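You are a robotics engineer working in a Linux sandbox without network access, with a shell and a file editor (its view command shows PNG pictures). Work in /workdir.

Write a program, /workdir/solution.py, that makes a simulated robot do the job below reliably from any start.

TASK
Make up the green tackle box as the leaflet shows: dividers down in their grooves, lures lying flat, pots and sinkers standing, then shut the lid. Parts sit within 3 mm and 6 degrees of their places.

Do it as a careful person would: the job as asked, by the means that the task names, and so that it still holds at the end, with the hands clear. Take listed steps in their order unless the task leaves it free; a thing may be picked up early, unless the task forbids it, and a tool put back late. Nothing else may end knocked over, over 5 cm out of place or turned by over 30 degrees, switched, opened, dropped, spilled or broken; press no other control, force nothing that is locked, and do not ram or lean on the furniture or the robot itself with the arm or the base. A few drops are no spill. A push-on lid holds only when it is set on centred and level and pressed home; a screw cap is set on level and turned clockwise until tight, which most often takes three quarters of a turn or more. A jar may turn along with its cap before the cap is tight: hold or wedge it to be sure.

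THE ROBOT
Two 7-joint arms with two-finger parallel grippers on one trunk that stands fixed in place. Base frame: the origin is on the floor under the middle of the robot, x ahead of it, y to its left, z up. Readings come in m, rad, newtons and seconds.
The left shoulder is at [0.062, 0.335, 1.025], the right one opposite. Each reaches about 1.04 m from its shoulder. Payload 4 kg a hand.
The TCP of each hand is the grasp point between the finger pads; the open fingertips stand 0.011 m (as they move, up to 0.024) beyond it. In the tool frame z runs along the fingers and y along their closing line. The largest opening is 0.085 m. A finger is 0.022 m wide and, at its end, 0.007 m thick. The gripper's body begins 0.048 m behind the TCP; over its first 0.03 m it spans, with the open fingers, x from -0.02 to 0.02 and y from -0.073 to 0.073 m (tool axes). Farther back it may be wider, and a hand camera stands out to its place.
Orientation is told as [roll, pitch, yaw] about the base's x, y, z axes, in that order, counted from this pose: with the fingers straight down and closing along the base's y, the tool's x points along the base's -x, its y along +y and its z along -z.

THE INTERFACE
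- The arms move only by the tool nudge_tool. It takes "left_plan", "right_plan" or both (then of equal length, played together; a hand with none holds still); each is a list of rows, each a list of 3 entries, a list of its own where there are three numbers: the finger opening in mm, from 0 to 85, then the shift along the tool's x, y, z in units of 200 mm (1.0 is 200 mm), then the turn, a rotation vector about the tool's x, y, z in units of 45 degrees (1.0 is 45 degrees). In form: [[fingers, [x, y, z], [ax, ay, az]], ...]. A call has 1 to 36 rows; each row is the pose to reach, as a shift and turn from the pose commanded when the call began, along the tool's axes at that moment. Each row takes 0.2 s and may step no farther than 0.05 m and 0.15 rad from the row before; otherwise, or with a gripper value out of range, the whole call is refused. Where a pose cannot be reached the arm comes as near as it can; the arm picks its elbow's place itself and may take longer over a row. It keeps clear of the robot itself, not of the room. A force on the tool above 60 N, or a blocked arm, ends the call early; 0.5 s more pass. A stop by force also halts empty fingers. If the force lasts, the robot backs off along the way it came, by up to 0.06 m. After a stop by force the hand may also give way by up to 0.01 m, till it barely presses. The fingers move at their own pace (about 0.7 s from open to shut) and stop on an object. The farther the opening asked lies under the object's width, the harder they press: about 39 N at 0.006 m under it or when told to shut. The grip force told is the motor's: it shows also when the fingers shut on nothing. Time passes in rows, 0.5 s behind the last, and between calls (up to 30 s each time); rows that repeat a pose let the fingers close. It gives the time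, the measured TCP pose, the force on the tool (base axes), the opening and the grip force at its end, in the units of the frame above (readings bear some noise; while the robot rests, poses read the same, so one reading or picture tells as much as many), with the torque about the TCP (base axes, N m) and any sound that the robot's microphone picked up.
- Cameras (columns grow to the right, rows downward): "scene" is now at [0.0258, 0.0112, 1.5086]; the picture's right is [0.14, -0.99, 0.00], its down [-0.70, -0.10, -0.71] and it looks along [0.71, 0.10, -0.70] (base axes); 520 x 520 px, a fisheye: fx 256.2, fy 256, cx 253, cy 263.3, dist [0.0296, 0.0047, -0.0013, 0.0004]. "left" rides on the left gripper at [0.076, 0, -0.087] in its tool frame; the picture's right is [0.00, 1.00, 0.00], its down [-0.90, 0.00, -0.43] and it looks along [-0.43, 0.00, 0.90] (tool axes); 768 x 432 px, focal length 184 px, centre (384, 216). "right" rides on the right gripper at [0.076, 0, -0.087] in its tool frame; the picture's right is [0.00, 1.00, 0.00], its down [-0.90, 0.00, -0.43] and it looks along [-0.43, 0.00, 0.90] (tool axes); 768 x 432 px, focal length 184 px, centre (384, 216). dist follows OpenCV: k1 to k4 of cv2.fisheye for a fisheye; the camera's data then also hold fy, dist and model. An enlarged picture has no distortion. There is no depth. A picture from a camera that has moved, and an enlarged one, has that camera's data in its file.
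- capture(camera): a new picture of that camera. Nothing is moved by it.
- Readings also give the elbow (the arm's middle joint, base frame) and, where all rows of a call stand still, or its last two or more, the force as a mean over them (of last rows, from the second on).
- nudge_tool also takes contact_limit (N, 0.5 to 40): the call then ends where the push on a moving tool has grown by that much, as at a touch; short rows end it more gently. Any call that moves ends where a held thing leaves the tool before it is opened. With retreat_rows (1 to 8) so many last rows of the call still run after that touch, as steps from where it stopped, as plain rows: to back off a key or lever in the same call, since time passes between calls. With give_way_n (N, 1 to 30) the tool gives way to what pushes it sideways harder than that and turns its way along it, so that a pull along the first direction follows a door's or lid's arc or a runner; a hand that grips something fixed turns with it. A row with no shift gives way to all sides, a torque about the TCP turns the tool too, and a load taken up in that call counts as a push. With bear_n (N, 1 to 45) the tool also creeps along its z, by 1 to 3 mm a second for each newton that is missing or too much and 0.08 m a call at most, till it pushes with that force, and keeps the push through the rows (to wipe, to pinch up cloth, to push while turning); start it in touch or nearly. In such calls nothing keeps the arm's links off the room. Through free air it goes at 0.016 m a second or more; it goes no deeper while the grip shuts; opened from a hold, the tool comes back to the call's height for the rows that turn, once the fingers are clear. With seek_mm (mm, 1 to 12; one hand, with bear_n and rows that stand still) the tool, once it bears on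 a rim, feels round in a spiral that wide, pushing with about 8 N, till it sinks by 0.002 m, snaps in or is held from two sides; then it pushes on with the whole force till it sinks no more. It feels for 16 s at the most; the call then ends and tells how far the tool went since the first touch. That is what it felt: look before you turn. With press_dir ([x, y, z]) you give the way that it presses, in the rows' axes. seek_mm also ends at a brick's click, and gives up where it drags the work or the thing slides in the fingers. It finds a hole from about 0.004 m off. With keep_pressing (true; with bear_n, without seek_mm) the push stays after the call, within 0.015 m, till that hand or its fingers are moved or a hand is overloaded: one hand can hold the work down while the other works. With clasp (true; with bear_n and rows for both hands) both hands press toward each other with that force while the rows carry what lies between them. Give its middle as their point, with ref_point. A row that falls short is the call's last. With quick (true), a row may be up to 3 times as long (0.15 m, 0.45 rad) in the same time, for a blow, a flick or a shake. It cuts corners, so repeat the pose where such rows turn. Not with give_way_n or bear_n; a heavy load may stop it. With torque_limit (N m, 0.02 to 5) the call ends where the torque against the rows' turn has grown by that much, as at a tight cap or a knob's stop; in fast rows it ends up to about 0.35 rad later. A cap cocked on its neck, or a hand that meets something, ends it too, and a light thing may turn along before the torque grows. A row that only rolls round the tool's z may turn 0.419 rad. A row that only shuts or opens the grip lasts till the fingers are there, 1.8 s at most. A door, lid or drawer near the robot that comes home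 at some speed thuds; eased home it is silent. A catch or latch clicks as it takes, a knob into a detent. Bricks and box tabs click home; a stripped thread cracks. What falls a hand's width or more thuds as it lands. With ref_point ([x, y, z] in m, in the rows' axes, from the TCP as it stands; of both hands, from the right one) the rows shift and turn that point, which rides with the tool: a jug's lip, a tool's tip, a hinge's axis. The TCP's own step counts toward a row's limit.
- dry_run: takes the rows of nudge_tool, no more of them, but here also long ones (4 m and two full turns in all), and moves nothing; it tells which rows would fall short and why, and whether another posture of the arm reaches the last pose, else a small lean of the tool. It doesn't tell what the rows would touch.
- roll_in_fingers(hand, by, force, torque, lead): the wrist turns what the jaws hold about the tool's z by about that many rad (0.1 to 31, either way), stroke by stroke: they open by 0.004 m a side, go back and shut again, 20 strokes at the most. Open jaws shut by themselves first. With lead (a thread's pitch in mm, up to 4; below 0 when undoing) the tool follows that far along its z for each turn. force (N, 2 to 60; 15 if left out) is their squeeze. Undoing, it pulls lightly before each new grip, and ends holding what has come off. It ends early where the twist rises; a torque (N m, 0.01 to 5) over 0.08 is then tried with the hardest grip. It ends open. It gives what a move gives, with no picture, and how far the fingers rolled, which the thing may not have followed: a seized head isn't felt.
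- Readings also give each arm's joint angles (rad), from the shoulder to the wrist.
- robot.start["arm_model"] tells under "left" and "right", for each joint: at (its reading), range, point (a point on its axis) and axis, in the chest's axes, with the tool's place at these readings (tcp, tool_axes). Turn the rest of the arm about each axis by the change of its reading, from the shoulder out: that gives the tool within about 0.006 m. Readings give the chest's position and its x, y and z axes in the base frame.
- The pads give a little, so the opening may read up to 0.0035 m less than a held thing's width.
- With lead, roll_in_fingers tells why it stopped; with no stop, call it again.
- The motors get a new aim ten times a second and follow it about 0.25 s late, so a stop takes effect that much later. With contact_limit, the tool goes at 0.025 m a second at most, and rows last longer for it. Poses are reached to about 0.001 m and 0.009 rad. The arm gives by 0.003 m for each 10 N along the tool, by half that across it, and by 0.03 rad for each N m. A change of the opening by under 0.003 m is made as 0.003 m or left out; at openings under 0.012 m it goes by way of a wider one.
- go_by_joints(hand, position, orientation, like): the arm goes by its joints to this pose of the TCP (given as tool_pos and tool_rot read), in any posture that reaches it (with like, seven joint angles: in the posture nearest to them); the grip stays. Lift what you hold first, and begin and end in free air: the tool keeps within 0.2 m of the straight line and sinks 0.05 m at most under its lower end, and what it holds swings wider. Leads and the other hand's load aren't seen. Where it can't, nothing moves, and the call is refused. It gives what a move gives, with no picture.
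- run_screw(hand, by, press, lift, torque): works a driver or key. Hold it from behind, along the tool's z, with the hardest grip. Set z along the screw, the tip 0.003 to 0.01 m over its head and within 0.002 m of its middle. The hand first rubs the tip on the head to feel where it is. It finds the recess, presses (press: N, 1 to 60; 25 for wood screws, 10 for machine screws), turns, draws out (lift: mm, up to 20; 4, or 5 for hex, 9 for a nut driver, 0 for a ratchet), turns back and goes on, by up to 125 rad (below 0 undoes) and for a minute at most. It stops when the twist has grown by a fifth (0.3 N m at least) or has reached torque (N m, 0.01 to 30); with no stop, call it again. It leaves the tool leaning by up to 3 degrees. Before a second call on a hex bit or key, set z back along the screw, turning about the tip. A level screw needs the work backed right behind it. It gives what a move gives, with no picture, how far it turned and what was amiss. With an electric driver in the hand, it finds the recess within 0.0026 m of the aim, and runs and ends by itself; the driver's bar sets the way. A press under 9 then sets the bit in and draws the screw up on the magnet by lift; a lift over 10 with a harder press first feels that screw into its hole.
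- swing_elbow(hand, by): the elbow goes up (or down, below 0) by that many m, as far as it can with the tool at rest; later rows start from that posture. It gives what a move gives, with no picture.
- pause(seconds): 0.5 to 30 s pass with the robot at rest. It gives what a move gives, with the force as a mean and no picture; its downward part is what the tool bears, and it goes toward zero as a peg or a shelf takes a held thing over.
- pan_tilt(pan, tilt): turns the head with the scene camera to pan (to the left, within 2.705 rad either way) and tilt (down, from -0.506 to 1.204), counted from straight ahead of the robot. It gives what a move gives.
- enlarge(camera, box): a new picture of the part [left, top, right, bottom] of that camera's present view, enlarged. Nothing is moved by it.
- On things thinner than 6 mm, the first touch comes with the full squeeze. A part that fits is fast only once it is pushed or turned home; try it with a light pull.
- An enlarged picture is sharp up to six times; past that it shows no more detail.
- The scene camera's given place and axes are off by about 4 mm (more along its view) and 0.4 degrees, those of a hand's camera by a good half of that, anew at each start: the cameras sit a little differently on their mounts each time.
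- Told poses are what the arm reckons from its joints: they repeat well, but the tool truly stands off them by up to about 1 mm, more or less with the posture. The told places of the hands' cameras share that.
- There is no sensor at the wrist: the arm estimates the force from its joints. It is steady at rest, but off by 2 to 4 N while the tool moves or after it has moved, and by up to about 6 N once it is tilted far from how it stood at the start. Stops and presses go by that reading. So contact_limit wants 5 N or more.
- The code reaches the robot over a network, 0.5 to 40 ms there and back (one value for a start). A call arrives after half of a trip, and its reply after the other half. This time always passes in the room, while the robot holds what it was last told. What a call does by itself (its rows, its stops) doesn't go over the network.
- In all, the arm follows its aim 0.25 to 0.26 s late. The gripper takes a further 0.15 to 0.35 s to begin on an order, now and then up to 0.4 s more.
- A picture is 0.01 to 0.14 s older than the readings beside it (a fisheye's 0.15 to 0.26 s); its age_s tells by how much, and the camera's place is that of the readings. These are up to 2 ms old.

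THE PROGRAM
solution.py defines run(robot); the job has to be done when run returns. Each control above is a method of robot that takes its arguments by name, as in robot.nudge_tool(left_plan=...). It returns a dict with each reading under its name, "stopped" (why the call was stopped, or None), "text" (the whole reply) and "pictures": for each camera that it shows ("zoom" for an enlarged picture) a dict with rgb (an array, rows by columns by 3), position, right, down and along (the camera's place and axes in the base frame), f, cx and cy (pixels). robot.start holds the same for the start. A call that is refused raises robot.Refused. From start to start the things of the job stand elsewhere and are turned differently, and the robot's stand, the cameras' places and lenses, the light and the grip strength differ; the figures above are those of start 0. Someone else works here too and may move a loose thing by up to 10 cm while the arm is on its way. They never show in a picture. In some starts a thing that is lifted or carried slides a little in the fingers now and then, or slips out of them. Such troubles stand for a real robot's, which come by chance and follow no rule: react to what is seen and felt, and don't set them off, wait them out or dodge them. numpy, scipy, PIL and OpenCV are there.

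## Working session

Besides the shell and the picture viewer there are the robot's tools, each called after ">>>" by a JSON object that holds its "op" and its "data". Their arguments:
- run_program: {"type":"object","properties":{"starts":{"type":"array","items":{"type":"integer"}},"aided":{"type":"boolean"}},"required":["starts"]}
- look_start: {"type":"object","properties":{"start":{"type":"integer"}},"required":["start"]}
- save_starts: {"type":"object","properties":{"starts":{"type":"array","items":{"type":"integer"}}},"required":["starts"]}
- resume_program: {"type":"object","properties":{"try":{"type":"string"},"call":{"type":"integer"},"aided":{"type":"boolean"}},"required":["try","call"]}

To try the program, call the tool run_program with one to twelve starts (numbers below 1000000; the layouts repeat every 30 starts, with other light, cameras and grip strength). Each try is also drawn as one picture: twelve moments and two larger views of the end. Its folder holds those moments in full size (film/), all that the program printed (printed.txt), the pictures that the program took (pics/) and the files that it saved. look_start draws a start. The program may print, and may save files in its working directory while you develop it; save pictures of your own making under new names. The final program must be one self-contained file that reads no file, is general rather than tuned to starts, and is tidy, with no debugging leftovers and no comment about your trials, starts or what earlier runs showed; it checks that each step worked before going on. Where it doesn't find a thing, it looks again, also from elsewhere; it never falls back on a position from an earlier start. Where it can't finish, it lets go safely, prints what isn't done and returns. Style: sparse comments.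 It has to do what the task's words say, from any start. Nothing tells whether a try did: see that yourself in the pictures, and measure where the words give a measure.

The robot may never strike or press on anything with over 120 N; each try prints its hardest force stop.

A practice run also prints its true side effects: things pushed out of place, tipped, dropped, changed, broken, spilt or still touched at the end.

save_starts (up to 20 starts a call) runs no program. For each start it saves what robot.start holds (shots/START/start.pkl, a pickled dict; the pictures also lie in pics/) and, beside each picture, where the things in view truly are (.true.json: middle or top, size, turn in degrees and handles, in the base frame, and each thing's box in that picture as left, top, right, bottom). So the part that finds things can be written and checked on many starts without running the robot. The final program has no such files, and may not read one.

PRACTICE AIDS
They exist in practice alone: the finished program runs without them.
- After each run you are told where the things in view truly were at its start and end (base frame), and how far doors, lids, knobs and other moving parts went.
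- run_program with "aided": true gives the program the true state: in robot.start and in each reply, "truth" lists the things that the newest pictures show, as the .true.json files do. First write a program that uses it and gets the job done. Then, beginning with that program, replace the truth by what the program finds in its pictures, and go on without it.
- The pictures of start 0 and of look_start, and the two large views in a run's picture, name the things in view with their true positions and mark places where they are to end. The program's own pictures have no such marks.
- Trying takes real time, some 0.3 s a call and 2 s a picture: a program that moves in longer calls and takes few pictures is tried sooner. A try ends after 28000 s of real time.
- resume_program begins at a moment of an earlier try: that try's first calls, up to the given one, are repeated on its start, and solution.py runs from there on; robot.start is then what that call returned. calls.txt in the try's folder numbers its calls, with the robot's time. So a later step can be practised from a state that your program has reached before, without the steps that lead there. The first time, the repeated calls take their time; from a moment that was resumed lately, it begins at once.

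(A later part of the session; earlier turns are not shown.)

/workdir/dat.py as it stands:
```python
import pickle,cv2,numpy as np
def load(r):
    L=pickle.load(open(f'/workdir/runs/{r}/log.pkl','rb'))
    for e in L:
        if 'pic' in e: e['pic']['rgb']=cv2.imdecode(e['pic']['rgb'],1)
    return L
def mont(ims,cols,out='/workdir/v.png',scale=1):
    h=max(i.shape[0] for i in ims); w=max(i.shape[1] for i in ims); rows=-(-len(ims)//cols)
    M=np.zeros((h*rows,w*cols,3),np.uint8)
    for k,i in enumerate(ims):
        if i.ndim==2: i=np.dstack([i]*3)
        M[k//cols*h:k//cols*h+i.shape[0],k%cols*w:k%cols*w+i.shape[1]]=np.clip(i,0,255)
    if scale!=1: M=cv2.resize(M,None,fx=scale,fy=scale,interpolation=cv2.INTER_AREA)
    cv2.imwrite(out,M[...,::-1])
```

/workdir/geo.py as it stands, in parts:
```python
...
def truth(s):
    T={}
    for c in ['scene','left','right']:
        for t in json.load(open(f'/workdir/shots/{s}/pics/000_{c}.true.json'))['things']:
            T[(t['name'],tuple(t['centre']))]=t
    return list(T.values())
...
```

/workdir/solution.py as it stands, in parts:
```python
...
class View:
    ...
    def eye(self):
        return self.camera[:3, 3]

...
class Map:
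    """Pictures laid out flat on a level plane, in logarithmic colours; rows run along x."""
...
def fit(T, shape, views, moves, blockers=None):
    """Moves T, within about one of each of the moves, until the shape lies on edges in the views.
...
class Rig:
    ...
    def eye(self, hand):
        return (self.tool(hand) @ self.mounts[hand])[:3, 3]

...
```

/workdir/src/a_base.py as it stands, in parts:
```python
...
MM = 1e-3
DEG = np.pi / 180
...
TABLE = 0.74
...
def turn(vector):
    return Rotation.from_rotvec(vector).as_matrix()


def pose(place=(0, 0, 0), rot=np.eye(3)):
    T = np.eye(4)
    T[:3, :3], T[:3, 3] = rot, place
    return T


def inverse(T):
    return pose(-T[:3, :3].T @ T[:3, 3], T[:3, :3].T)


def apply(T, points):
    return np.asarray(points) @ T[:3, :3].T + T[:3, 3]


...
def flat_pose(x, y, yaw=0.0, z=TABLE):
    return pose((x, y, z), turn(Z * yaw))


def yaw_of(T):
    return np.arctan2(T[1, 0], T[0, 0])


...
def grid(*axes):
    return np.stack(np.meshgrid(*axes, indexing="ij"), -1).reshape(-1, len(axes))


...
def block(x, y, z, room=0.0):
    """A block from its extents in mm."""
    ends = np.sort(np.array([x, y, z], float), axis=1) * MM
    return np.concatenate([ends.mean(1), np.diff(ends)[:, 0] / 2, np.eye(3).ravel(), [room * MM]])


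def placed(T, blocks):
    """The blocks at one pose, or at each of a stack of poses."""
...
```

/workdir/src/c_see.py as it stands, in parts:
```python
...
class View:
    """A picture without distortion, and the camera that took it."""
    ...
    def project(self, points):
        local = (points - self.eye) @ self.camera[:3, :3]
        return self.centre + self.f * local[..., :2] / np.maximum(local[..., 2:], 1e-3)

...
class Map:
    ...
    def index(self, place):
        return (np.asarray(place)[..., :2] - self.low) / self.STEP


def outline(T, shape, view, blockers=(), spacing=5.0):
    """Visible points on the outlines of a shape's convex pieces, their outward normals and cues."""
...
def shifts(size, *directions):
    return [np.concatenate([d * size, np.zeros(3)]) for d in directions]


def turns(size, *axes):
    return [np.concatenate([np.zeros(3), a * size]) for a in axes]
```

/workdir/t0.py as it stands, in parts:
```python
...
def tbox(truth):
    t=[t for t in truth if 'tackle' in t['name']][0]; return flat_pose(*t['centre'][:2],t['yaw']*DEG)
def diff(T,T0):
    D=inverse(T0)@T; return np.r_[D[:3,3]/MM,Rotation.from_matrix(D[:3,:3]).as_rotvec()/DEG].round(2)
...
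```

View /workdir/v.png

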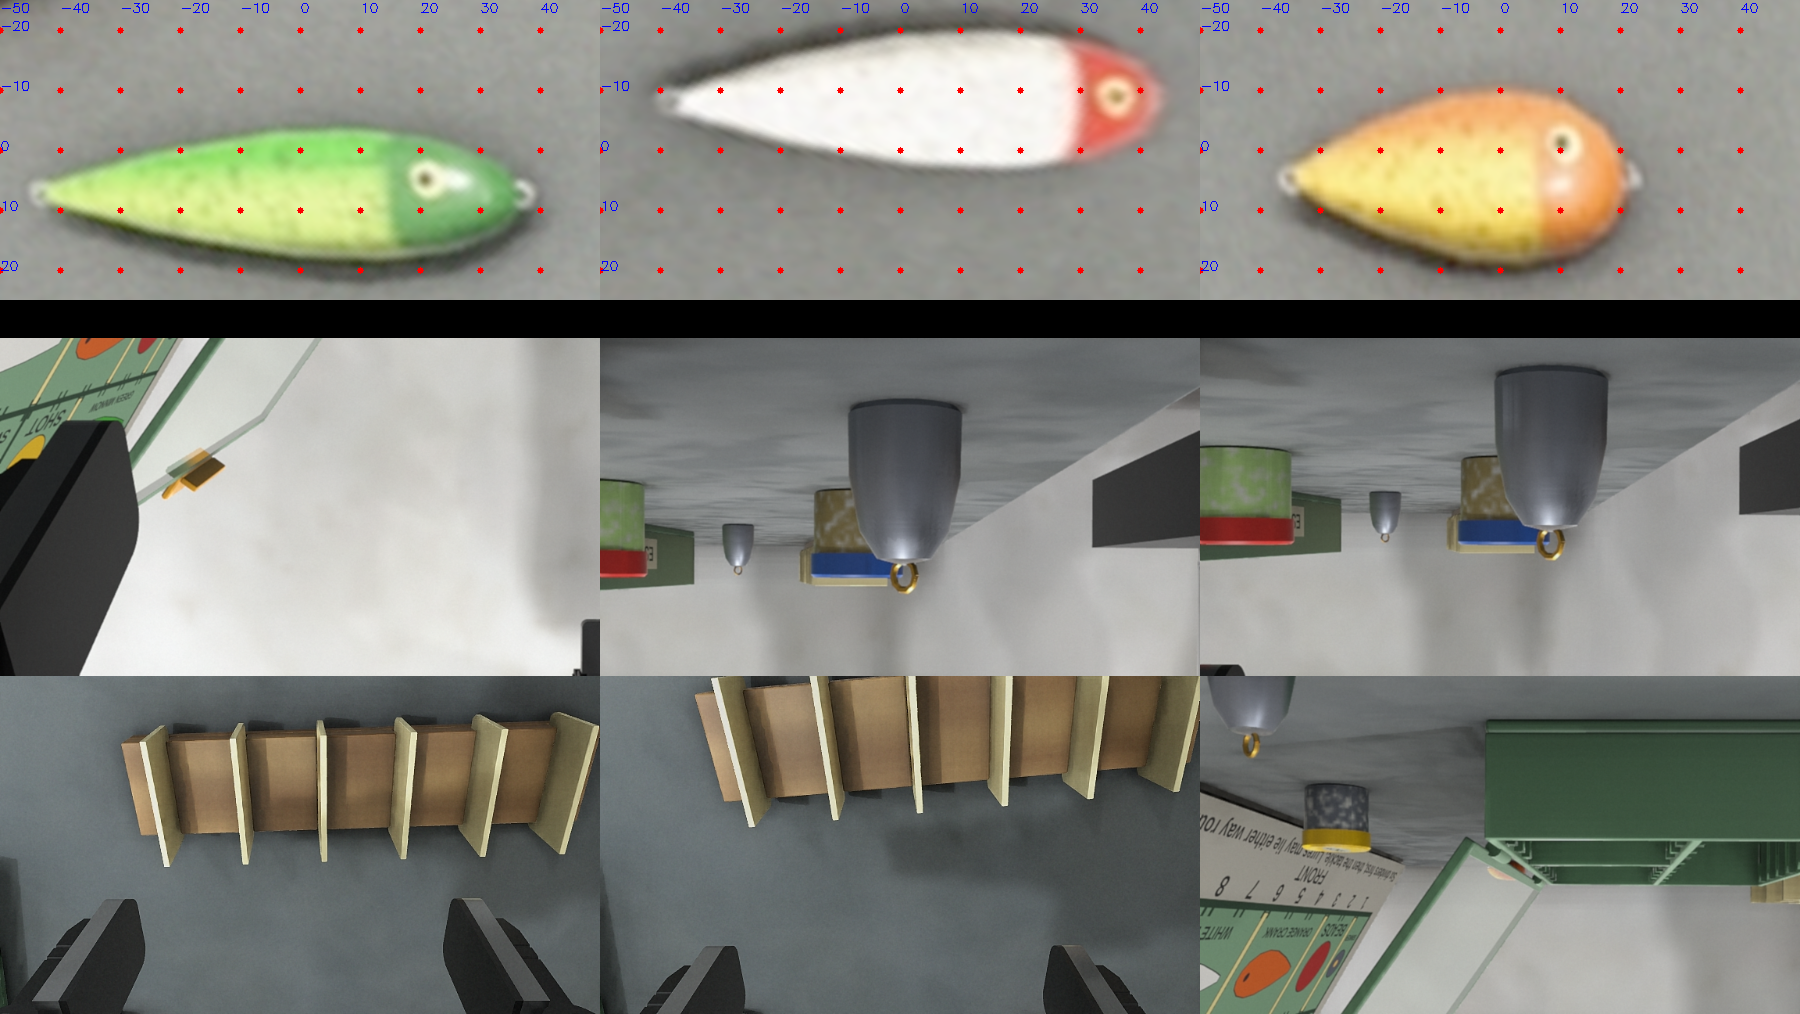

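```bash
cd /workdir && cat > src/bb_things.py <<'E'


# ---------------------------------------------------------------- the things (sizes in mm)

# A shape is a list of convex pieces: points, and the mix of colours that drops across their outline.
ANY, BRIGHT, GREEN = np.zeros(3), np.ones(3) / 3, np.array([-0.5, 1.0, 0.0])
FLOOR, RIM, ROW, PITCH = 4.0, 34.0, 29.5, 24.0
HINGE = np.array([0, 62.5, 34.5]) * MM
LID_LENGTH = 123.0


def corners(x, y, z):
    return grid(np.atleast_1d(x), np.atleast_1d(y), np.atleast_1d(z)) * MM


def lathe(profile):
    angle = np.arange(36) * 10 * DEG
    return np.vstack([np.stack([r * np.cos(angle), r * np.sin(angle), z + 0 * angle], 1) for r, z in profile]) * MM


def groove(number):
    return -120 + PITCH * number


WALLS = [((-123, 123), (-60.5, -57.5)), ((-123, 123), (57.5, 60.5)), ((-120, 120), (-1.5, 1.5)),
         ((-123, -120), (-57.5, 57.5)), ((120, 123), (-57.5, 57.5)), ((22.5, 25.5), (1.5, 57.5))]
BOX_SHAPE = [(corners(x, y, RIM), GREEN) for x, y in WALLS]
BOX_BODY = np.array([block(x, y, (0, RIM)) for x, y in WALLS] + [block((-123, 123), (-60, 60), (0, FLOOR))]
                    + [block((groove(k) - 3.45, groove(k) + 3.45), y, (0, RIM))
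                       for k in range(1, 10) for y in ((-57.5, -54.5), (-4.5, 4.5), (54.5, 57.5))])
LID_FRAME = [((-123, -119), (-LID_LENGTH, -2)), ((119, 123), (-LID_LENGTH, -2)), ((-123, 123), (-LID_LENGTH, -119))]
LID_SHAPE = ([(corners(x, y, (-0.5, 2.5)), np.array([-1.0, 1.0, 0.0])) for x, y in LID_FRAME]
             + [(corners((-22, 22), (-132, -120), (-8, 3)), np.array([1.0, 0.0, -1.0]))])
LID_OPAQUE = np.array([block(x, y, (-0.5, 2.5)) for x, y in LID_FRAME] + [block((-22, 22), (-133, -118), (-9, 4))])
LID_BODY = np.array([block((-123, 123), (-LID_LENGTH, 0), (-1, 3), 3), block((-22, 22), (-133, -118), (-9, 4), 3)])
RACK_SLOTS = [pose((0.034 * (k - 2.5), 0, 6 * MM)) for k in range(6)]
RACK_SHAPE = [(corners((-98, 98), (-22, 22), (0, 16)), np.array([1.0, 0.0, -1.0]))]
RACK_BODY = np.array([block((-98, 98), (-22, 22), (0, 16))])
CARD_LEAN, CARD_SIZE = 20 * DEG, (430, 300)


class Kind:
    """One sort of part. It stands on its origin; a lure's head is at +x, a divider is thin along x."""

    def __init__(self, name, form, shape, body, width, hue=None):
        self.name, self.form, self.shape, self.width, self.hue = name, form, shape, width, hue
        self.body = np.array(body)
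        self.cloud = np.vstack([cloud for cloud, _ in shape])
        self.middle = (self.cloud.min(0) + self.cloud.max(0)) / 2
        self.height = self.cloud[:, 2].max()
        self.round = form in ("pot", "sinker")
        fall, axis = {"divider": (90, 1.25), "pot": (90, 14), "sinker": (101, 7.3), "lure": (0, 0)}[form]
        tipped = turn(Y * fall * DEG)
        self.fallen = pose(Z * axis * MM - tipped @ self.middle, tipped) if fall else None


def lure(name, length, width, height, cue, hue):
    along = np.array([0, 0.1, 0.25, 0.4, 0.55, 0.67, 0.8, 0.9, 0.96, 1])
    girth = np.array([0.08, 0.31, 0.61, 0.84, 0.97, 1, 0.93, 0.74, 0.5, 0.1])
    rings = lathe(zip(girth, along - 0.5))
    cloud = rings[:, [2, 0, 1]] * [length, width / 2, height / 2] + Z * height / 2 * MM
    body = [block((-length / 2, 0), (-0.42 * width, 0.42 * width), (1, height - 1)),
            block((0, length / 2), (-width / 2, width / 2), (0.5, height))]
    return Kind(name, "lure", [(cloud, np.array(cue))], body, width, hue)


def pot(name, cue, hue):
    shape = [(lathe([(14, 19), (14, 26)]), np.array(cue)), (lathe([(13.5, 0), (13.5, 26)]), ANY)]
    return Kind(name, "pot", shape, [block((-12, 12), (-12, 12), (0.5, 26))], 28, hue)


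DIVIDER = Kind("divider", "divider",
               [(corners((-1.25, 1.25), (-27.5, 27.5), 29.5), BRIGHT),
                (corners((-1.25, 1.25), (-27.5, 27.5), (0, 29.5)), np.array([0.0, 0.6, 0.0]))],
               [block((-1.25, 1.25), (-27.5, 27.5), (0.5, 29.5))], 2.5, (60, 110))
SINKER = Kind("sinker", "sinker",
              [(lathe([(8, 0), (8, 7), (7.6, 11), (6.6, 16), (5.2, 19.5), (3.6, 22)]), ANY), (lathe([(3.6, 22)]), BRIGHT)],
              [block((-7, 7), (-7, 7), (0.5, 22))], 14)
POPPER = lure("white popper", 78, 22, 17, (1, 0, 0), None)
CRANK = lure("orange crank", 54, 24, 17, (0.8, 0, -0.5), (25, 95))
MINNOW = lure("green minnow", 78, 20, 16, (0, 0.8, -0.5), (100, 175))
RED = pot("red bead pot", (1, -1, 0), (-25, 28))
YELLOW = pot("yellow shot pot", (0.5, 0.5, -1), (65, 110))
BLUE = pot("blue swivel pot", (-1, 0, 1), (205, 280))
KINDS = (DIVIDER, POPPER, CRANK, MINNOW, RED, YELLOW, BLUE, SINKER)

# The leaflet: kind, row (+1 at the hinge) and the groove number at the part's middle.
LEAFLET = [(DIVIDER, 1, 4), (DIVIDER, 1, 8), (DIVIDER, 1, 9), (DIVIDER, -1, 1), (DIVIDER, -1, 3), (DIVIDER, -1, 6),
           (MINNOW, 1, 2), (YELLOW, 1, 5), (BLUE, 1, 7), (SINKER, 1, 8.5), (SINKER, 1, 9.53),
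           (SINKER, -1, 0.47), (RED, -1, 2), (CRANK, -1, 4.5), (POPPER, -1, 8)]


class Thing:
    def __init__(self, kind, T, quality=0.0):
        self.kind, self.T, self.quality = kind, T, quality

    @property
    def place(self):
        return apply(self.T, self.kind.middle)

    @property
    def upright(self):
        return abs(self.T[2, 2]) > 0.8


def lid_pose(box, angle):
    return box @ pose(HINGE, turn(-X * angle))
E
cat > src/cc_find.py <<'E'


# ---------------------------------------------------------------- finding things

def patches(mask, least, most):
    """Middle, long axis' heading and cells of each patch whose area lies between so many square mm."""
    labels, _ = ndimage.label(mask)
    found = []
    for number, window in enumerate(ndimage.find_objects(labels), 1):
        cells = np.argwhere(labels[window] == number) + [window[0].start, window[1].start]
        if least <= len(cells) * (Map.STEP / MM) ** 2 <= most:
            axis = np.linalg.eigh(np.cov(cells.T))[1][:, 1]
            found.append((cells.mean(0), np.arctan2(axis[1], axis[0]), cells))
    return found


def tidied(mask, close=0, opened=0):
    """The mask with gaps closed, then thin parts removed; sizes in mm."""
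    mask = mask.astype(np.uint8)
    for operation, size in ((cv2.MORPH_CLOSE, close), (cv2.MORPH_OPEN, opened)):
        size = 2 * int(size * MM / Map.STEP / 2) + 1
        mask = cv2.morphologyEx(mask, operation, cv2.getStructuringElement(cv2.MORPH_ELLIPSE, (size, size)))
    return mask > 0


class Scan(Map):
    """A map of the table top, with colours told against the table's own grey."""

    def __init__(self, views, low=(0.12, -0.66), high=(1.0, 0.70)):
        super().__init__(views, TABLE, low, high)
        self.views, self.eye = views, views[0].eye
        self.free = self.seen.copy()
        for view in views:
            self.cover(view.blockers, 3)
        colours = self.log[self.free][::23]
        grey = colours[np.ptp(colours - np.median(colours.mean(1)), axis=1) < 0.3]
        middle = self.free & (np.abs(self.points[..., 0] - 0.52) < 0.13) & (np.abs(self.points[..., 1] + 0.05) < 0.45)
        colours = self.log - np.median(self.log[middle] if middle.sum() > 1e5 else grey if len(grey) else colours, axis=0)
        self.light = colours.mean(2)
        red, yellow = colours[..., 0] - colours[..., 1:].mean(2), 0.866 * (colours[..., 1] - colours[..., 2])
        self.chroma, self.hue = np.hypot(red, yellow), np.arctan2(yellow, red) / DEG
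        small = np.clip(128 + 100 * self.light[::2, ::2], 0, 255).astype(np.uint8)
        self.local = self.light - (cv2.resize(cv2.medianBlur(small, 25), self.light.shape[::-1]) - 128.0) / 100

    def coloured(self, low, high, least):
        return ((self.hue - low) % 360 < high - low) & (self.chroma > least)

    def shadow(self, points, grow=0):
        """The cells that a convex body hides from the camera."""
        drop = np.maximum(self.eye[2] - points[:, 2:], 0.02)
        cells = self.index(self.eye + (points - self.eye) * (self.eye[2] - self.z) / drop)
        ring = cv2.convexHull(np.rint(cells[:, ::-1]).astype(np.int32))
        mask = cv2.fillConvexPoly(np.zeros(self.seen.shape, np.uint8), ring, 1)
        return cv2.polylines(mask, [ring], True, 1, 1 + int(2 * grow * MM / self.STEP)) > 0

    def cover(self, blocks, grow):
        for b in blocks:
            self.free &= ~self.shadow(b[:3] + (grid(*[(-1, 1)] * 3) * b[3:6]) @ b[6:15].reshape(3, 3).T, grow)

    def lifted(self, index, height):
        """The place of something that high which shows at this cell."""
        place = self.place(index)
        return place + (self.eye[:2] - place) * height / (self.eye[2] - self.z)

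    def best_view(self, place):
        return min(self.views, key=lambda v: np.abs(v.project(place) / v.rgb.shape[1::-1] - 0.5).max())

    def sights(self, T, shape):
        return [(self.best_view(T[:3, 3]), shape)]

    def table_edges(self):
        """The x of the table's front edge and the y of the wall at its left."""
        light = cv2.GaussianBlur(self.light, (0, 0), 1)
        (i0, j0), (i1, j1) = self.index([[0.47, -0.45], [0.62, 0.42]]).astype(int)
        ahead = np.quantile(light[4:i0, j0:j1] - light[:i0 - 4, j0:j1], 0.3, axis=1)
        beside = np.quantile(light[i0:i1, j1:], 0.3, axis=0)
        front = np.flatnonzero(ahead > 0.45 * ahead.max()).max(initial=0)
        wall = np.append(np.flatnonzero(beside > 0.2), len(beside))[0]
        return self.place((front + 2, j1 + wall))

    def cards(self):
        """The leaflets that stand on the table, as leaning slabs."""
        light = cv2.GaussianBlur(self.light, (0, 0), 1.2)
        behind = np.roll(ndimage.maximum_filter1d(light, 5, axis=0), -5, 0)
        plain = np.roll(ndimage.minimum_filter1d((self.chroma < 0.16) & (light < behind - 0.12), 4, axis=0), 5, 0)
        foot = (behind > 0.14) & (behind - np.roll(light, 2, 0) > 0.2) & plain & self.free & (self.points[..., 0] > 0.5)
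        foot = cv2.morphologyEx(foot.astype(np.uint8), cv2.MORPH_OPEN, np.ones((1, 9), np.uint8))
        slabs = []
        for _ in range(3):
            cells = np.argwhere(foot)
            slopes = np.arange(-0.25, 0.25, 0.005)
            rows = np.rint(cells[:, 0] - slopes[:, None] * cells[:, 1]).astype(int) + 400
            votes = np.array([np.bincount(row, minlength=1600) for row in rows])
            k, row = np.unravel_index(ndimage.uniform_filter1d(votes * 1.0, 4, axis=1).argmax(), votes.shape)
            on = np.zeros(foot.shape[1])
            on[cells[np.abs(rows[k] - row) < 4, 1]] = 1
            width = int(CARD_SIZE[0] * MM / self.STEP)
            share = ndimage.uniform_filter1d(on, width, mode="constant")
            if share.max() < 0.4:
                break
            column = np.flatnonzero(share > share.max() - 0.005)
            column = column[0] if column[0] < width / 2 else column.mean()
            span = np.abs(np.arange(len(on)) - column) < width / 2 + 4
            foot[:, span] = 0
            T = flat_pose(*self.place((row - 398 + slopes[k] * column, column)), -np.arctan(slopes[k]))
            half = CARD_SIZE[0] / 2
            slabs.append(placed(T @ pose(rot=turn(Y * CARD_LEAN)), block((0, 10), (-half, half), (0, CARD_SIZE[1]), 8))[0])
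            slabs.append(placed(T, block((0.36 * CARD_SIZE[1], 200), (-half, half), (0, 0.94 * CARD_SIZE[1]), 8))[0])
        return np.reshape(slabs, (-1, 16))

    def box(self):
        """Pose and lid angle of the box, or None."""
        green = tidied(self.coloured(105, 185, 0.13) & self.free, 12, 30)
        found = []
        for _, _, cells in patches(green, 15000, 70000):
            middle, sides, angle = cv2.minAreaRect(cells.astype(np.float32))
            for quarter in (0, 2) if sides[0] > sides[1] else (1, 3):
                T = flat_pose(*self.lifted(middle, 17 * MM), (angle + 90 * quarter) * DEG)
                T, quality = fit(T, [(view, BOX_SHAPE) for view in self.views], shifts(18 * MM, X, Y) + turns(8 * DEG, Z))
                opened, seen = find_lid(T, self.views, np.arange(95, 150, 12) * DEG)
                found.append((quality + seen, T, opened))
        quality, T, opened = max(found, key=lambda f: f[0], default=(0, None, None))
        return (T, opened) if quality > 0.6 else None

    def rack(self):
        """The rack's pose, or None."""
        wood = tidied(self.coloured(15, 95, 0.2) & self.free, 12, 16)
        found = [(None, 0.3)]
        for middle, heading, cells in patches(wood, 4000, 20000):
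            T = flat_pose(*self.lifted(middle, 12 * MM), heading)
            found.append(fit(T, self.sights(T, RACK_SHAPE), shifts(25 * MM, T[:3, 0]) + shifts(12 * MM, T[:3, 1])
                             + turns(8 * DEG, Z)))
        return max(found, key=lambda f: f[1])[0]

    def evidence(self, kind):
        if kind is SINKER:
            return (self.local < -0.13) & (self.chroma < 0.25)
        if kind is POPPER:
            return (self.local > 0.2) & (self.chroma < 0.14) & (self.light > 0.25) | self.coloured(-25, 28, 0.3)
        if kind is DIVIDER:
            return self.coloured(*kind.hue, 0.08) & (self.chroma < 0.45) & (self.light > 0.12)
        return self.coloured(*kind.hue, 0.22)

    def things(self, kind, count, doubts=()):
        """The likeliest things of a kind; each is then covered, so that it isn't found twice."""
        marked = self.evidence(kind) & self.free
        least, most, opened = {"divider": (600, 2600, 9), "lure": (200, 2600, 5), "pot": (50, 1300, 2.5),
                               "sinker": (50, 900, 5)}[kind.form]
        found = []
        for middle, heading, cells in patches(tidied(marked, 5, opened), least, most):
            poses = [] if kind is DIVIDER else [flat_pose(*self.lifted(middle, kind.height * 0.6), heading + a)
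                                                 for a in ((0,) if kind.round else (0, np.pi))]
            if kind.fallen is not None:
                poses += [flat_pose(*self.lifted(middle, kind.width / 2 * MM), heading + a * DEG) @ kind.fallen
                          for a in (range(0, 360, 90) if kind.round else (90,))]
            tried = []
            for T in poses:
                thing = Thing(kind, T)
                thing.T, thing.quality = refit(thing, self.best_view(thing.place), 12 * MM, 25 * DEG)
                inside = self.shadow(apply(thing.T, kind.shape[0][0]))
                overlap = (marked & inside).sum() / max((inside & self.free).sum(), 0.4 * inside.sum(), len(cells))
                thing.quality *= min(1, 0.35 + overlap) * (1 if thing.upright or not kind.round else 0.85)
                tried.append(thing)
            found.append(max(tried, key=lambda thing: thing.quality))
        kept = []
        for thing in sorted(found, key=lambda thing: -thing.quality):
            others = [other.place for other in kept] + [place for sort, place in doubts if sort is kind]
            if len(kept) < count and thing.quality > 0.25 and all(np.linalg.norm(thing.place - p) > 0.02 for p in others):
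                kept.append(thing)
                self.free &= ~self.shadow(apply(thing.T, kind.cloud), 5)
        return kept


def refit(thing, view, reach, spin, blockers=(), rise=0):
    """Fits a thing that rests on something level."""
    moves = shifts(reach, X, Y) + (shifts(rise, Z) if rise else [])
    if not (thing.kind.round and thing.upright):
        moves += turns(spin, Z)
    return fit(thing.T, [(view, thing.kind.shape)], moves, blockers)


def find_lid(box, views, angles):
    """The lid's angle, and the share of its outline seen there."""
    T, quality = max((fit(lid_pose(box, angle), [(view, LID_SHAPE) for view in views],
                          turns(7 * DEG, box[:3, 0]) + shifts(MM, X, Y)) for angle in angles), key=lambda f: f[1])
    local = inverse(box) @ T
    return np.arctan2(local[1, 2], local[1, 1]), quality
E
cat > t1.py <<'E'
from t0 import *
runs=sorted(os.path.basename(r) for r in glob.glob('runs/01[23]_*'))
ims=[]
for r in runs:
    L=load(r); V=[View(e['pic']) for e in L if e['tag']=='tile']; s=int(r.split('start')[1]); t=time.time()
    m=Scan(V); front,wall=m.table_edges(); m.free&=(m.points[...,0]>front)&(m.points[...,1]<wall-0.01)
    cards=m.cards(); m.cover(cards,3); B,ang=m.box(); m.cover(placed(B,[block((-123,123),(-61,64),(0,34))]),3); m.cover(placed(lid_pose(B,ang),LID_OPAQUE),2)
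    R=m.rack(); m.cover(placed(R,[block((-98,98),(-28,28),(0,36))]),3)
    th=[t_ for k in KINDS for t_ in m.things(k,4 if k is SINKER else 1)]
    tr=geo.truth(s); d=diff(B,tbox(tr)); off=B[:3,3]-tbox(tr)[:3,3]
    out=[]
    for x in th:
        c=[u for u in tr if x.kind.name in u['name']]; e=min([np.linalg.norm((x.place-off-u['centre'])[:2]) for u in c],default=-1)/MM
        out.append(f"{x.kind.name[:3]}{'' if x.upright else '*'} {e:.0f}/{x.quality:.2f}")
    print(s,f'{front:.3f} {wall:.3f}',len(cards)//2,d[[0,1,5]],round(ang/DEG),' '.join(out),round(time.time()-t,1))
    im=np.clip(np.exp(m.log-np.median(m.log[300:450,100:900].reshape(-1,3),0))*110-12,0,255); im[~m.free]=im[~m.free]*0.6+[0,0,70]
    ims.append(im[::-1,::-1])
mont(ims,4,scale=0.42)
E
python t1.py
```

```text
0 0.406 0.600 2 [ 0.48  2.4  -0.73] 125 whi 6/0.88 ora 4/0.87 red 3/0.88 blu 5/0.83 sin 3/0.83 sin 3/0.81 sin 3/0.80 sin 420/0.55 2.4
19 0.410 0.505 2 [ 2.19 -5.74 -0.21] 127 whi 4/0.88 ora 4/0.87 gre 2/0.67 red 3/0.84 blu 3/0.83 sin 3/0.88 sin 3/0.86 sin 3/0.85 sin 418/0.72 2.3
11 0.359 0.546 2 [-2.87  0.32  0.2 ] 126 whi 1/0.90 ora 0/0.82 red 1/0.85 blu 1/0.80 sin 2/0.88 sin 1/0.84 sin 1/0.77 sin* 167/0.48 2.0
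13 0.361 0.556 2 [ 5.06  2.67 -0.15] 126 whi 3/0.91 ora 5/0.85 red 3/0.86 yel* 531/0.44 blu 3/0.82 sin 3/0.81 sin 3/0.80 sin 1/0.76 sin* 303/0.46 2.1
15 0.208 0.497 3 [-1.26  4.08 -0.14] 125 whi 5/0.85 ora 2/0.85 red 4/0.84 blu 3/0.83 sin 3/0.87 sin 3/0.75 sin 2/0.68 sin 324/0.48 2.0
17 0.358 0.594 3 [ 0.67  0.88 -0.67] 125 whi 1/0.88 ora 1/0.89 red 2/0.85 yel 435/0.36 blu 3/0.83 sin 0/0.79 sin 322/0.71 sin 2/0.63 sin 203/0.44 2.4
2 0.403 0.503 2 [-2.81  3.28  0.08] 125 whi 1/0.87 ora 1/0.89 red 1/0.86 blu 1/0.81 sin 1/0.86 sin 1/0.84 sin 1/0.84 sin* 163/0.44 2.0
23 0.203 0.496 1 [ 1.52 -5.74  0.25] 125 whi 1/0.93 ora 1/0.86 red 1/0.84 yel 589/0.32 blu 2/0.86 sin 1/0.86 sin 677/0.65 sin 1/0.62 sin 1/0.59 3.0
25 0.210 0.541 2 [ 3.48 -5.94  0.02] 125 whi 3/0.76 ora 1/0.89 red 1/0.87 yel* 365/0.40 blu 1/0.84 sin 1/0.83 sin 1/0.83 sin 1/0.77 sin* 65/0.47 2.5
26 0.356 0.551 2 [-1.07  0.81  0.14] 125 whi 4/0.84 ora 2/0.87 gre 2/0.73 red 3/0.82 blu 2/0.56 sin 1/0.86 sin 1/0.85 sin 1/0.83 sin* 71/0.51 2.2
4 0.247 0.489 2 [  2.01 -11.38   0.47] 126 whi 2/0.95 ora 1/0.63 gre 3/0.74 red 4/0.87 blu 3/0.52 sin 2/0.88 sin 2/0.87 sin 2/0.82 sin* 90/0.50 2.3
6 0.204 0.507 2 [ 3.68 -8.3  -0.26] 125 whi 1/0.93 ora 1/0.87 red 2/0.85 yel 370/0.40 blu 2/0.84 sin 2/0.77 sin 1/0.59 sin 2/0.58 sin* 290/0.45 2.3
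```

View /workdir/v.png

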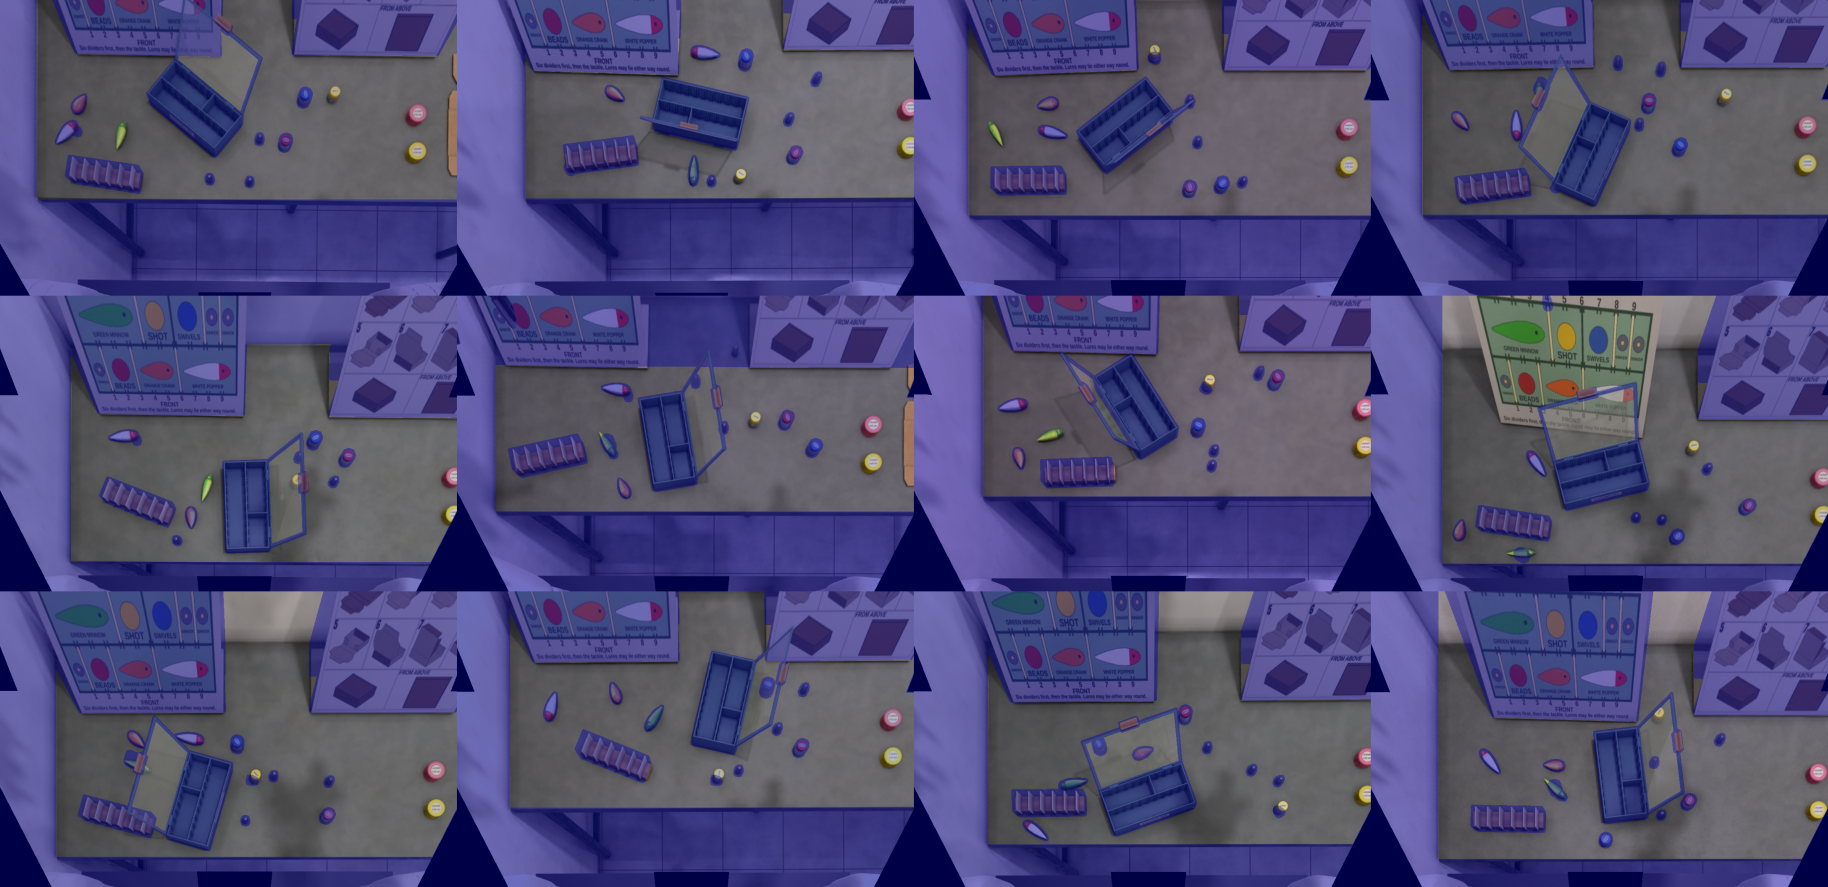

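```bash
cd /workdir && cat > t2.py <<'E'
from t0 import *
runs=sorted(os.path.basename(r) for r in glob.glob('runs/01[23]_*'))
st={}
for r in runs:
    L=load(r); V=[View(e['pic']) for e in L if e['tag']=='tile']; s=int(r.split('start')[1])
    m=Scan(V); B,ang=m.box(); tr=geo.truth(s); off=B[:3,3]-tbox(tr)[:3,3]
    lid=m.shadow(apply(lid_pose(B,ang),corners((-123,123),(-123,0),0)))
    def add(n,mask,th=0.15):
        for nm,k in ((n,mask&~lid),(n+' lid',mask&lid)):
            k=k&(m.chroma>th)
            if k.sum()>30: st.setdefault(nm,[]).append(np.c_[(m.hue[k]+60)%360-60,m.chroma[k],m.light[k],m.local[k]])
    for k in KINDS:
        for u in tr:
            if k.name in u['name']:
                T=flat_pose(*(np.array(u['centre'])+off)[:2],u['yaw']*DEG,TABLE+(0.006 if k is DIVIDER else 0)); x=Thing(k,T)
                T,q=refit(x,m.best_view(x.place),6*MM,3*DEG); add(k.name,ndimage.binary_erosion(m.shadow(apply(T,k.shape[-1 if k is DIVIDER else 0][0]))),0.15 if k.hue and k is not DIVIDER else 0)
    add('box',m.shadow(apply(B,corners((-115,115),(-55,55),30))),0)
    add('lid',lid&(m.chroma<0.12)&(m.points[...,0]<0.62),0)
    add('table',(abs(m.points[...,0]-0.5)<0.08)&(abs(m.points[...,1]+0.4)<0.1),0)
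    if s in(17,23):
        im=np.clip(128+200*m.light,0,255)[::-1,::-1][:420]; st.setdefault('im',[]).append(im)
ims=st.pop('im'); mont(ims,1)
for n,v in sorted(st.items()):
    v=np.vstack(v); q=np.quantile(v,[.05,.25,.5,.75,.95],axis=0).T
    print(f'{n:22s} hue',q[0].round(),'chr',q[1].round(2),'light',q[2].round(2))
E
python t2.py
```

```text
blue swivel pot        hue [210. 213. 216. 219. 226.] chr [0.27 0.5  0.66 0.81 0.93] light [-0.63 -0.05  0.08  0.21  0.44]
blue swivel pot lid    hue [216. 222. 223. 224. 228.] chr [0.17 0.24 0.32 0.37 0.43] light [-0.09  0.07  0.13  0.18  0.26]
box                    hue [114. 118. 120. 122. 125.] chr [0.14 0.18 0.21 0.26 0.33] light [-1.09 -0.65 -0.15 -0.03  0.09]
divider                hue [33. 38. 41. 43. 45.] chr [0.14 0.28 0.34 0.37 0.53] light [-0.28 -0.05  0.14  0.27  0.47]
divider lid            hue [ 35.  43.  45.  70. 113.] chr [0.14 0.16 0.18 0.2  0.21] light [0.   0.07 0.15 0.28 0.39]
green minnow           hue [ 47.  69.  78. 101. 113.] chr [0.37 0.54 0.62 0.69 0.99] light [-0.44 -0.11  0.09  0.25  0.38]
green minnow lid       hue [ 47.  48.  60.  90. 104.] chr [0.16 0.2  0.39 0.75 1.36] light [-0.3   0.03  0.08  0.15  0.23]
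lid lid                hue [-35.  12.  37.  57. 121.] chr [0.01 0.02 0.02 0.03 0.07] light [-0.1   0.02  0.06  0.09  0.17]
orange crank           hue [28. 32. 41. 50. 57.] chr [0.51 0.68 0.83 1.01 1.27] light [-0.4   0.    0.16  0.29  0.42]
orange crank lid       hue [15. 18. 23. 38. 45.] chr [0.34 0.46 0.54 0.6  0.63] light [0.03 0.14 0.22 0.27 0.32]
red bead pot           hue [-3. -0.  1.  3.  9.] chr [0.27 0.57 0.78 1.01 1.21] light [-0.75 -0.19 -0.01  0.13  0.41]
sinker                 hue [ 22. 230. 237. 249. 271.] chr [0.04 0.06 0.08 0.09 0.11] light [-0.74 -0.6  -0.49 -0.34  0.27]
sinker lid             hue [-46. -18.  18.  75. 257.] chr [0.   0.01 0.02 0.03 0.17] light [-0.21 -0.16 -0.12 -0.06  0.21]
table                  hue [-50. 246. 259. 274. 293.] chr [0.01 0.02 0.03 0.04 0.05] light [-0.    0.03  0.06  0.09  0.14]
white popper           hue [-39.  -3.   8. 241. 283.] chr [0.03 0.04 0.06 0.14 1.18] light [-0.36  0.18  0.54  0.63  0.69]
yellow shot pot        hue [49. 52. 54. 58. 62.] chr [0.19 0.35 0.5  0.77 1.36] light [-0.4   0.21  0.38  0.46  0.53]
yellow shot pot lid    hue [44. 47. 49. 51. 77.] chr [0.19 0.36 0.51 0.63 0.77] light [-0.06  0.18  0.37  0.4   0.48]
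```

View /workdir/v.png

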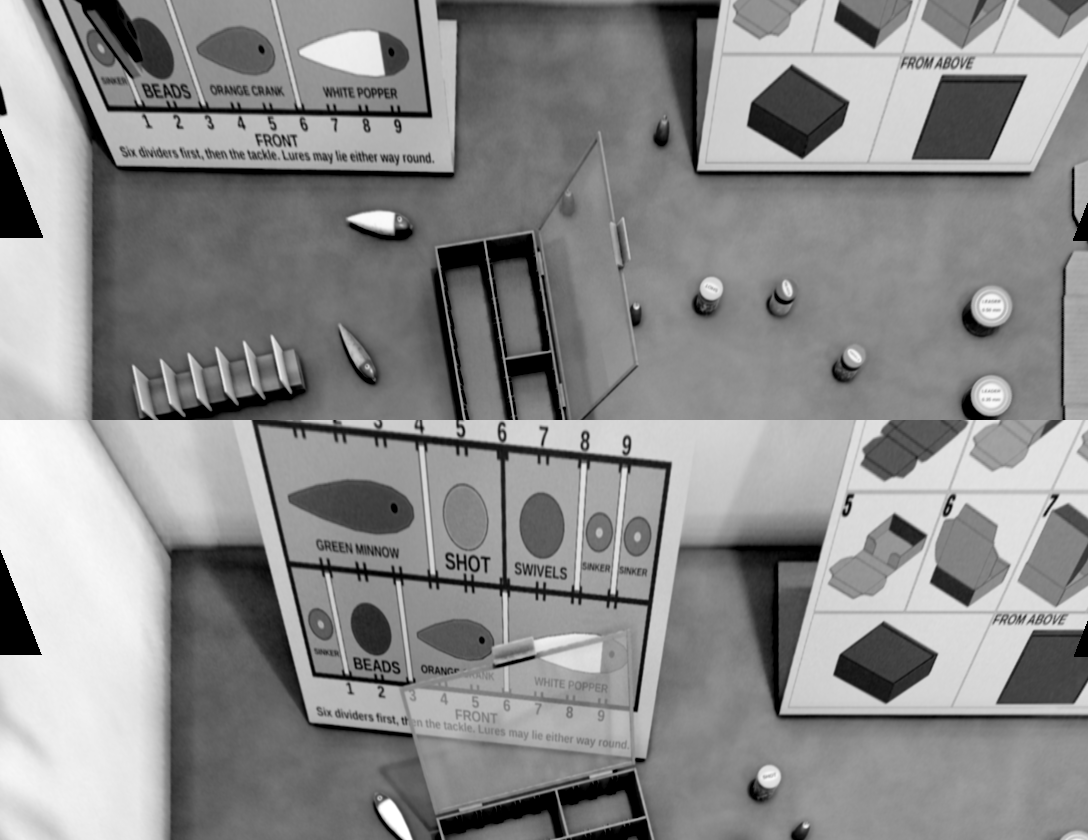

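```bash
cd /workdir && python - <<'E'
s=open('src/cc_find.py').read()
a=s.index("    def cards(self):"); b=s.index("    def box(self):")
s=s[:a]+'''    def cards(self):
        """Poses of the two leaflets that stand on the table, each at the middle of its foot."""
        light = cv2.GaussianBlur(self.light, (0, 0), 1)
        behind = np.roll(light, -3, 0)
        plain = (self.chroma < 0.14) & (light < 0.25) & (np.abs(self.local) < 0.25)
        foot = np.clip((behind - np.roll(light, 2, 0) - 0.03) / 0.1, 0, 1) * (behind > 0.03)
        foot *= np.roll(ndimage.uniform_filter1d(plain.astype(np.float32), 16, axis=0), 12, 0) ** 2
        foot = np.where(self.seen, ndimage.maximum_filter1d(foot, 3, axis=0) * self.free, 0.3).astype(np.float32)
        foot[:int(self.index([0.55, 0])[0])] = 0
        width, slopes, scores = int(CARD_SIZE[0] * MM / self.STEP), np.arange(-0.24, 0.24, 0.008), []
        window = np.concatenate([np.full(40, -0.25 / 40), np.full(width, 1 / width), np.full(40, -0.25 / 40)])
        for slope in slopes:
            lean = np.float32([[1, 0, 0], [slope, 1, -slope * foot.shape[1] / 2]])
            level = cv2.warpAffine(foot, lean, foot.shape[::-1], flags=cv2.INTER_LINEAR | cv2.WARP_INVERSE_MAP)
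            scores.append(cv2.filter2D(level, -1, window[None], borderType=cv2.BORDER_CONSTANT)[::2, ::4])
        scores, found = np.array(scores), []
        while len(found) < 2 and scores.max() > 0.25:
            k, row, column = np.array(np.unravel_index(scores.argmax(), scores.shape)) * [1, 2, 4]
            scores[:, :, max(0, (column - width) // 4):(column + width) // 4] = 0
            T = flat_pose(*self.place((row + slopes[k] * (column - foot.shape[1] / 2), column)), -np.arctan(slopes[k]))
            found.append(fit(T, [(view, CARD_SHAPE) for view in self.views],
                             shifts(6 * MM, X) + shifts(40 * MM, T[:3, 1]) + turns(1.5 * DEG, Z))[0])
        return found

'''+s[b:]
s=s.replace("self.coloured(-25, 28, 0.3)","self.coloured(*RED.hue, 0.3)").replace("return self.coloured(*kind.hue, 0.22)","return self.coloured(*kind.hue, 0.2 if kind.round else 0.3)")
s=s.replace("self.coloured(*kind.hue, 0.08) & (self.chroma < 0.45) & (self.light > 0.12)","self.coloured(*kind.hue, 0.1) & (self.chroma < 0.45) & (self.light > 0.1)")
s=s.replace("self.coloured(15, 95, 0.2)","self.coloured(5, 65, 0.15)").replace("self.coloured(105, 185, 0.13)","self.coloured(100, 150, 0.11)")
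s=s.replace("low=(0.12, -0.66)","low=(0.12, -0.76)")
open('src/cc_find.py','w').write(s)
s=open('src/bb_things.py').read()
for a,b in [("(60, 110))","(25, 65))"),("(25, 95))","(12, 64))"),("(100, 175))","(58, 120))"),("(-25, 28))","(-20, 14))"),("(65, 110))","(42, 68))"),("(205, 280))","(195, 240))")]: s=s.replace(a,b)
s=s.replace("CARD_LEAN, CARD_SIZE = 20 * DEG, (430, 300)\n",'''CARD_SIZE, CARD_LEAN = (420, 300), pose(rot=turn(Y * 20 * DEG))
CARD_SHAPE = [(apply(CARD_LEAN, corners(0, (-210, 210), (0, 300))), BRIGHT)]
CARD_BODY = np.vstack([placed(CARD_LEAN, block((0, 10), (-210, 210), (0, 300), 8)),
                       block((100, 200), (-210, 210), (0, 282), 8), block((50, 100), (-210, 210), (0, 140), 8)])
''')
open('src/bb_things.py','w').write(s)
s=open('t1.py').read()
s=s.replace("cards=m.cards(); m.cover(cards,3);","""cards=m.cards(); m.cover(np.vstack([placed(c,CARD_BODY) for c in cards]),3); m.free&=m.points[...,0]<max(c[0,3] for c in cards)+0.17
    for c in cards:
        T,q=fit(c,[(v,CARD_SHAPE) for v in V],shifts(3*MM,X,Y)+turns(8*DEG,c[:3,1])); print('   card',((c[:2,3]-[front,wall])/MM).round(),round(yaw_of(c)/DEG,1),diff(T,c)[4],round(q,2),end='')
    print();""").replace("len(cards)//2","len(cards)")
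open('t1.py','w').write(s)
E
python t1.py; python - <<'E'
import sys; sys.path.insert(0,'/workdir')
from t0 import *
L=load('013_start23'); p=L[0]['pic']
V=[View(e['pic']) for e in L if e['tag']=='tile']; m=Scan(V); ims=[]
for c in m.cards():
    T=c@CARD_LEAN; U=np.arange(-260,260,1.); W=np.arange(380,-20,-1.)
    P=apply(T,grid(W,U,[0])[:,[2,1,0]]*[1,-1,1]*MM).reshape(len(W),len(U),3)
    im=cv2.remap(p['rgb'],(geo.project(p,P)-0.5).astype(np.float32),None,cv2.INTER_CUBIC); cv2.rectangle(im,(50,80),(470,380),(255,0,0),1); ims.append(im)
mont(ims,2,'/workdir/v2.png')
E
```

```text
   card [ 427. -983.] -0.7 6.48 0.84   card [ 428. -348.] -1.1 5.33 0.71
0 0.406 0.600 2 [ 0.49  2.39 -0.73] 125 whi 6/0.88 ora 4/0.88 gre 3/0.85 red 3/0.88 yel 5/0.82 blu 5/0.83 sin 3/0.83 sin 3/0.81 sin 3/0.80 sin 420/0.55 4.1
   card [ 441. -985.] 0.4 9.89 0.78   card [ 371. -255.] -1.8 1.87 0.7
19 0.410 0.505 2 [ 2.21 -5.74 -0.21] 127 whi 4/0.88 ora 4/0.85 gre 2/0.88 red 3/0.83 yel 2/0.84 blu 3/0.84 sin 3/0.88 sin 3/0.86 sin 3/0.85 sin 418/0.72 4.5
   card [ 431. -977.] 0.1 7.13 0.85   card [ 424. -301.] 2.2 7.74 0.91
11 0.359 0.546 2 [-2.87  0.32  0.2 ] 126 whi 1/0.90 ora 1/0.83 gre 2/0.88 red 1/0.85 yel 0/0.83 blu 1/0.80 sin 2/0.88 sin 1/0.84 sin 1/0.77 sin* 669/0.38 4.2
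   card [ 436. -985.] 0.1 8.88 0.83   card [ 434. -311.] 1.1 -4.36 0.74
13 0.361 0.556 2 [ 5.18  2.67 -0.15] 125 whi 3/0.90 ora 5/0.86 gre 19/0.51 red 3/0.86 yel 6/0.81 blu 3/0.82 sin 3/0.81 sin 3/0.80 sin 1/0.76 sin* 303/0.46 4.2
   card [ 429. -985.] -0.5 9.37 0.72   card [ 436. -312.] -0.9 2.83 0.72
15 0.208 0.498 2 [-1.25  4.08 -0.14] 125 whi 6/0.78 ora 2/0.85 gre 1/0.86 red 4/0.84 yel 2/0.58 blu 3/0.81 sin 3/0.87 sin 3/0.75 sin 2/0.68 sin 324/0.54 4.4
   card [ 428. -973.] -0.1 8.67 0.87   card [ 430. -255.] -1.2 8.24 0.75
17 0.358 0.594 2 [ 0.71  0.89 -0.67] 125 whi 1/0.89 ora 1/0.89 gre 2/0.87 red 2/0.86 yel 1/0.84 blu 3/0.82 sin 4/0.81 sin 0/0.79 sin 2/0.63 sin 240/0.29 4.5
   card [ 427. -314.] -1.5 5.78 0.88   card [ 432. -976.] 0.0 6.31 0.89
2 0.403 0.502 2 [-2.8   3.28  0.08] 125 whi 1/0.87 ora 1/0.89 gre 3/0.84 red 1/0.86 yel 0/0.85 blu 1/0.81 sin 1/0.86 sin 1/0.84 sin 1/0.84 sin 450/0.42 4.1
   card [ 428. -979.] -0.1 9.77 0.75   card [ 396. -394.] -6.1 8.09 0.62
23 0.203 0.496 2 [ 1.52 -5.74  0.25] 125 whi 1/0.93 ora 1/0.86 gre 1/0.87 red 1/0.84 yel 0/0.81 blu 2/0.85 sin 1/0.86 sin 1/0.62 sin 1/0.59 sin* 466/0.39 3.9
   card [ 428. -977.] 0.1 9.74 0.72   card [ 427. -298.] 0.1 0.16 0.7
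25 0.210 0.541 2 [ 3.48 -5.94  0.02] 125 whi 3/0.76 ora 1/0.88 gre 2/0.54 red 1/0.87 yel 1/0.86 blu 1/0.85 sin 1/0.83 sin 1/0.83 sin 1/0.77 sin* 270/0.41 4.1
   card [ 436. -981.] 0.3 8.02 0.77   card [ 432. -301.] 0.4 -0.64 0.74
26 0.356 0.551 2 [-1.07  0.81  0.14] 125 whi 4/0.84 ora 2/0.87 gre 2/0.82 red 3/0.83 yel 1/0.55 blu 2/0.58 sin 1/0.86 sin 1/0.85 sin 1/0.83 sin 675/0.33 4.2
   card [ 428. -973.] 0.4 10.56 0.92   card [ 423. -293.] 0.4 0.37 0.71
4 0.247 0.489 2 [  2.02 -11.38   0.49] 127 whi 2/0.95 ora 1/0.78 gre 3/0.87 red 4/0.89 yel 2/0.80 blu 3/0.54 sin 2/0.88 sin 2/0.87 sin 2/0.82 sin* 689/0.39 4.1
   card [ 427. -978.] -0.0 8.87 0.8   card [ 413. -387.] -1.6 7.99 0.74
6 0.204 0.508 2 [ 3.68 -8.29 -0.26] 125 whi 1/0.93 ora 1/0.85 gre 2/0.87 red 2/0.86 yel 1/0.62 blu 2/0.85 sin 2/0.77 sin 1/0.59 sin 2/0.58 sin* 89/0.41 4.2
```

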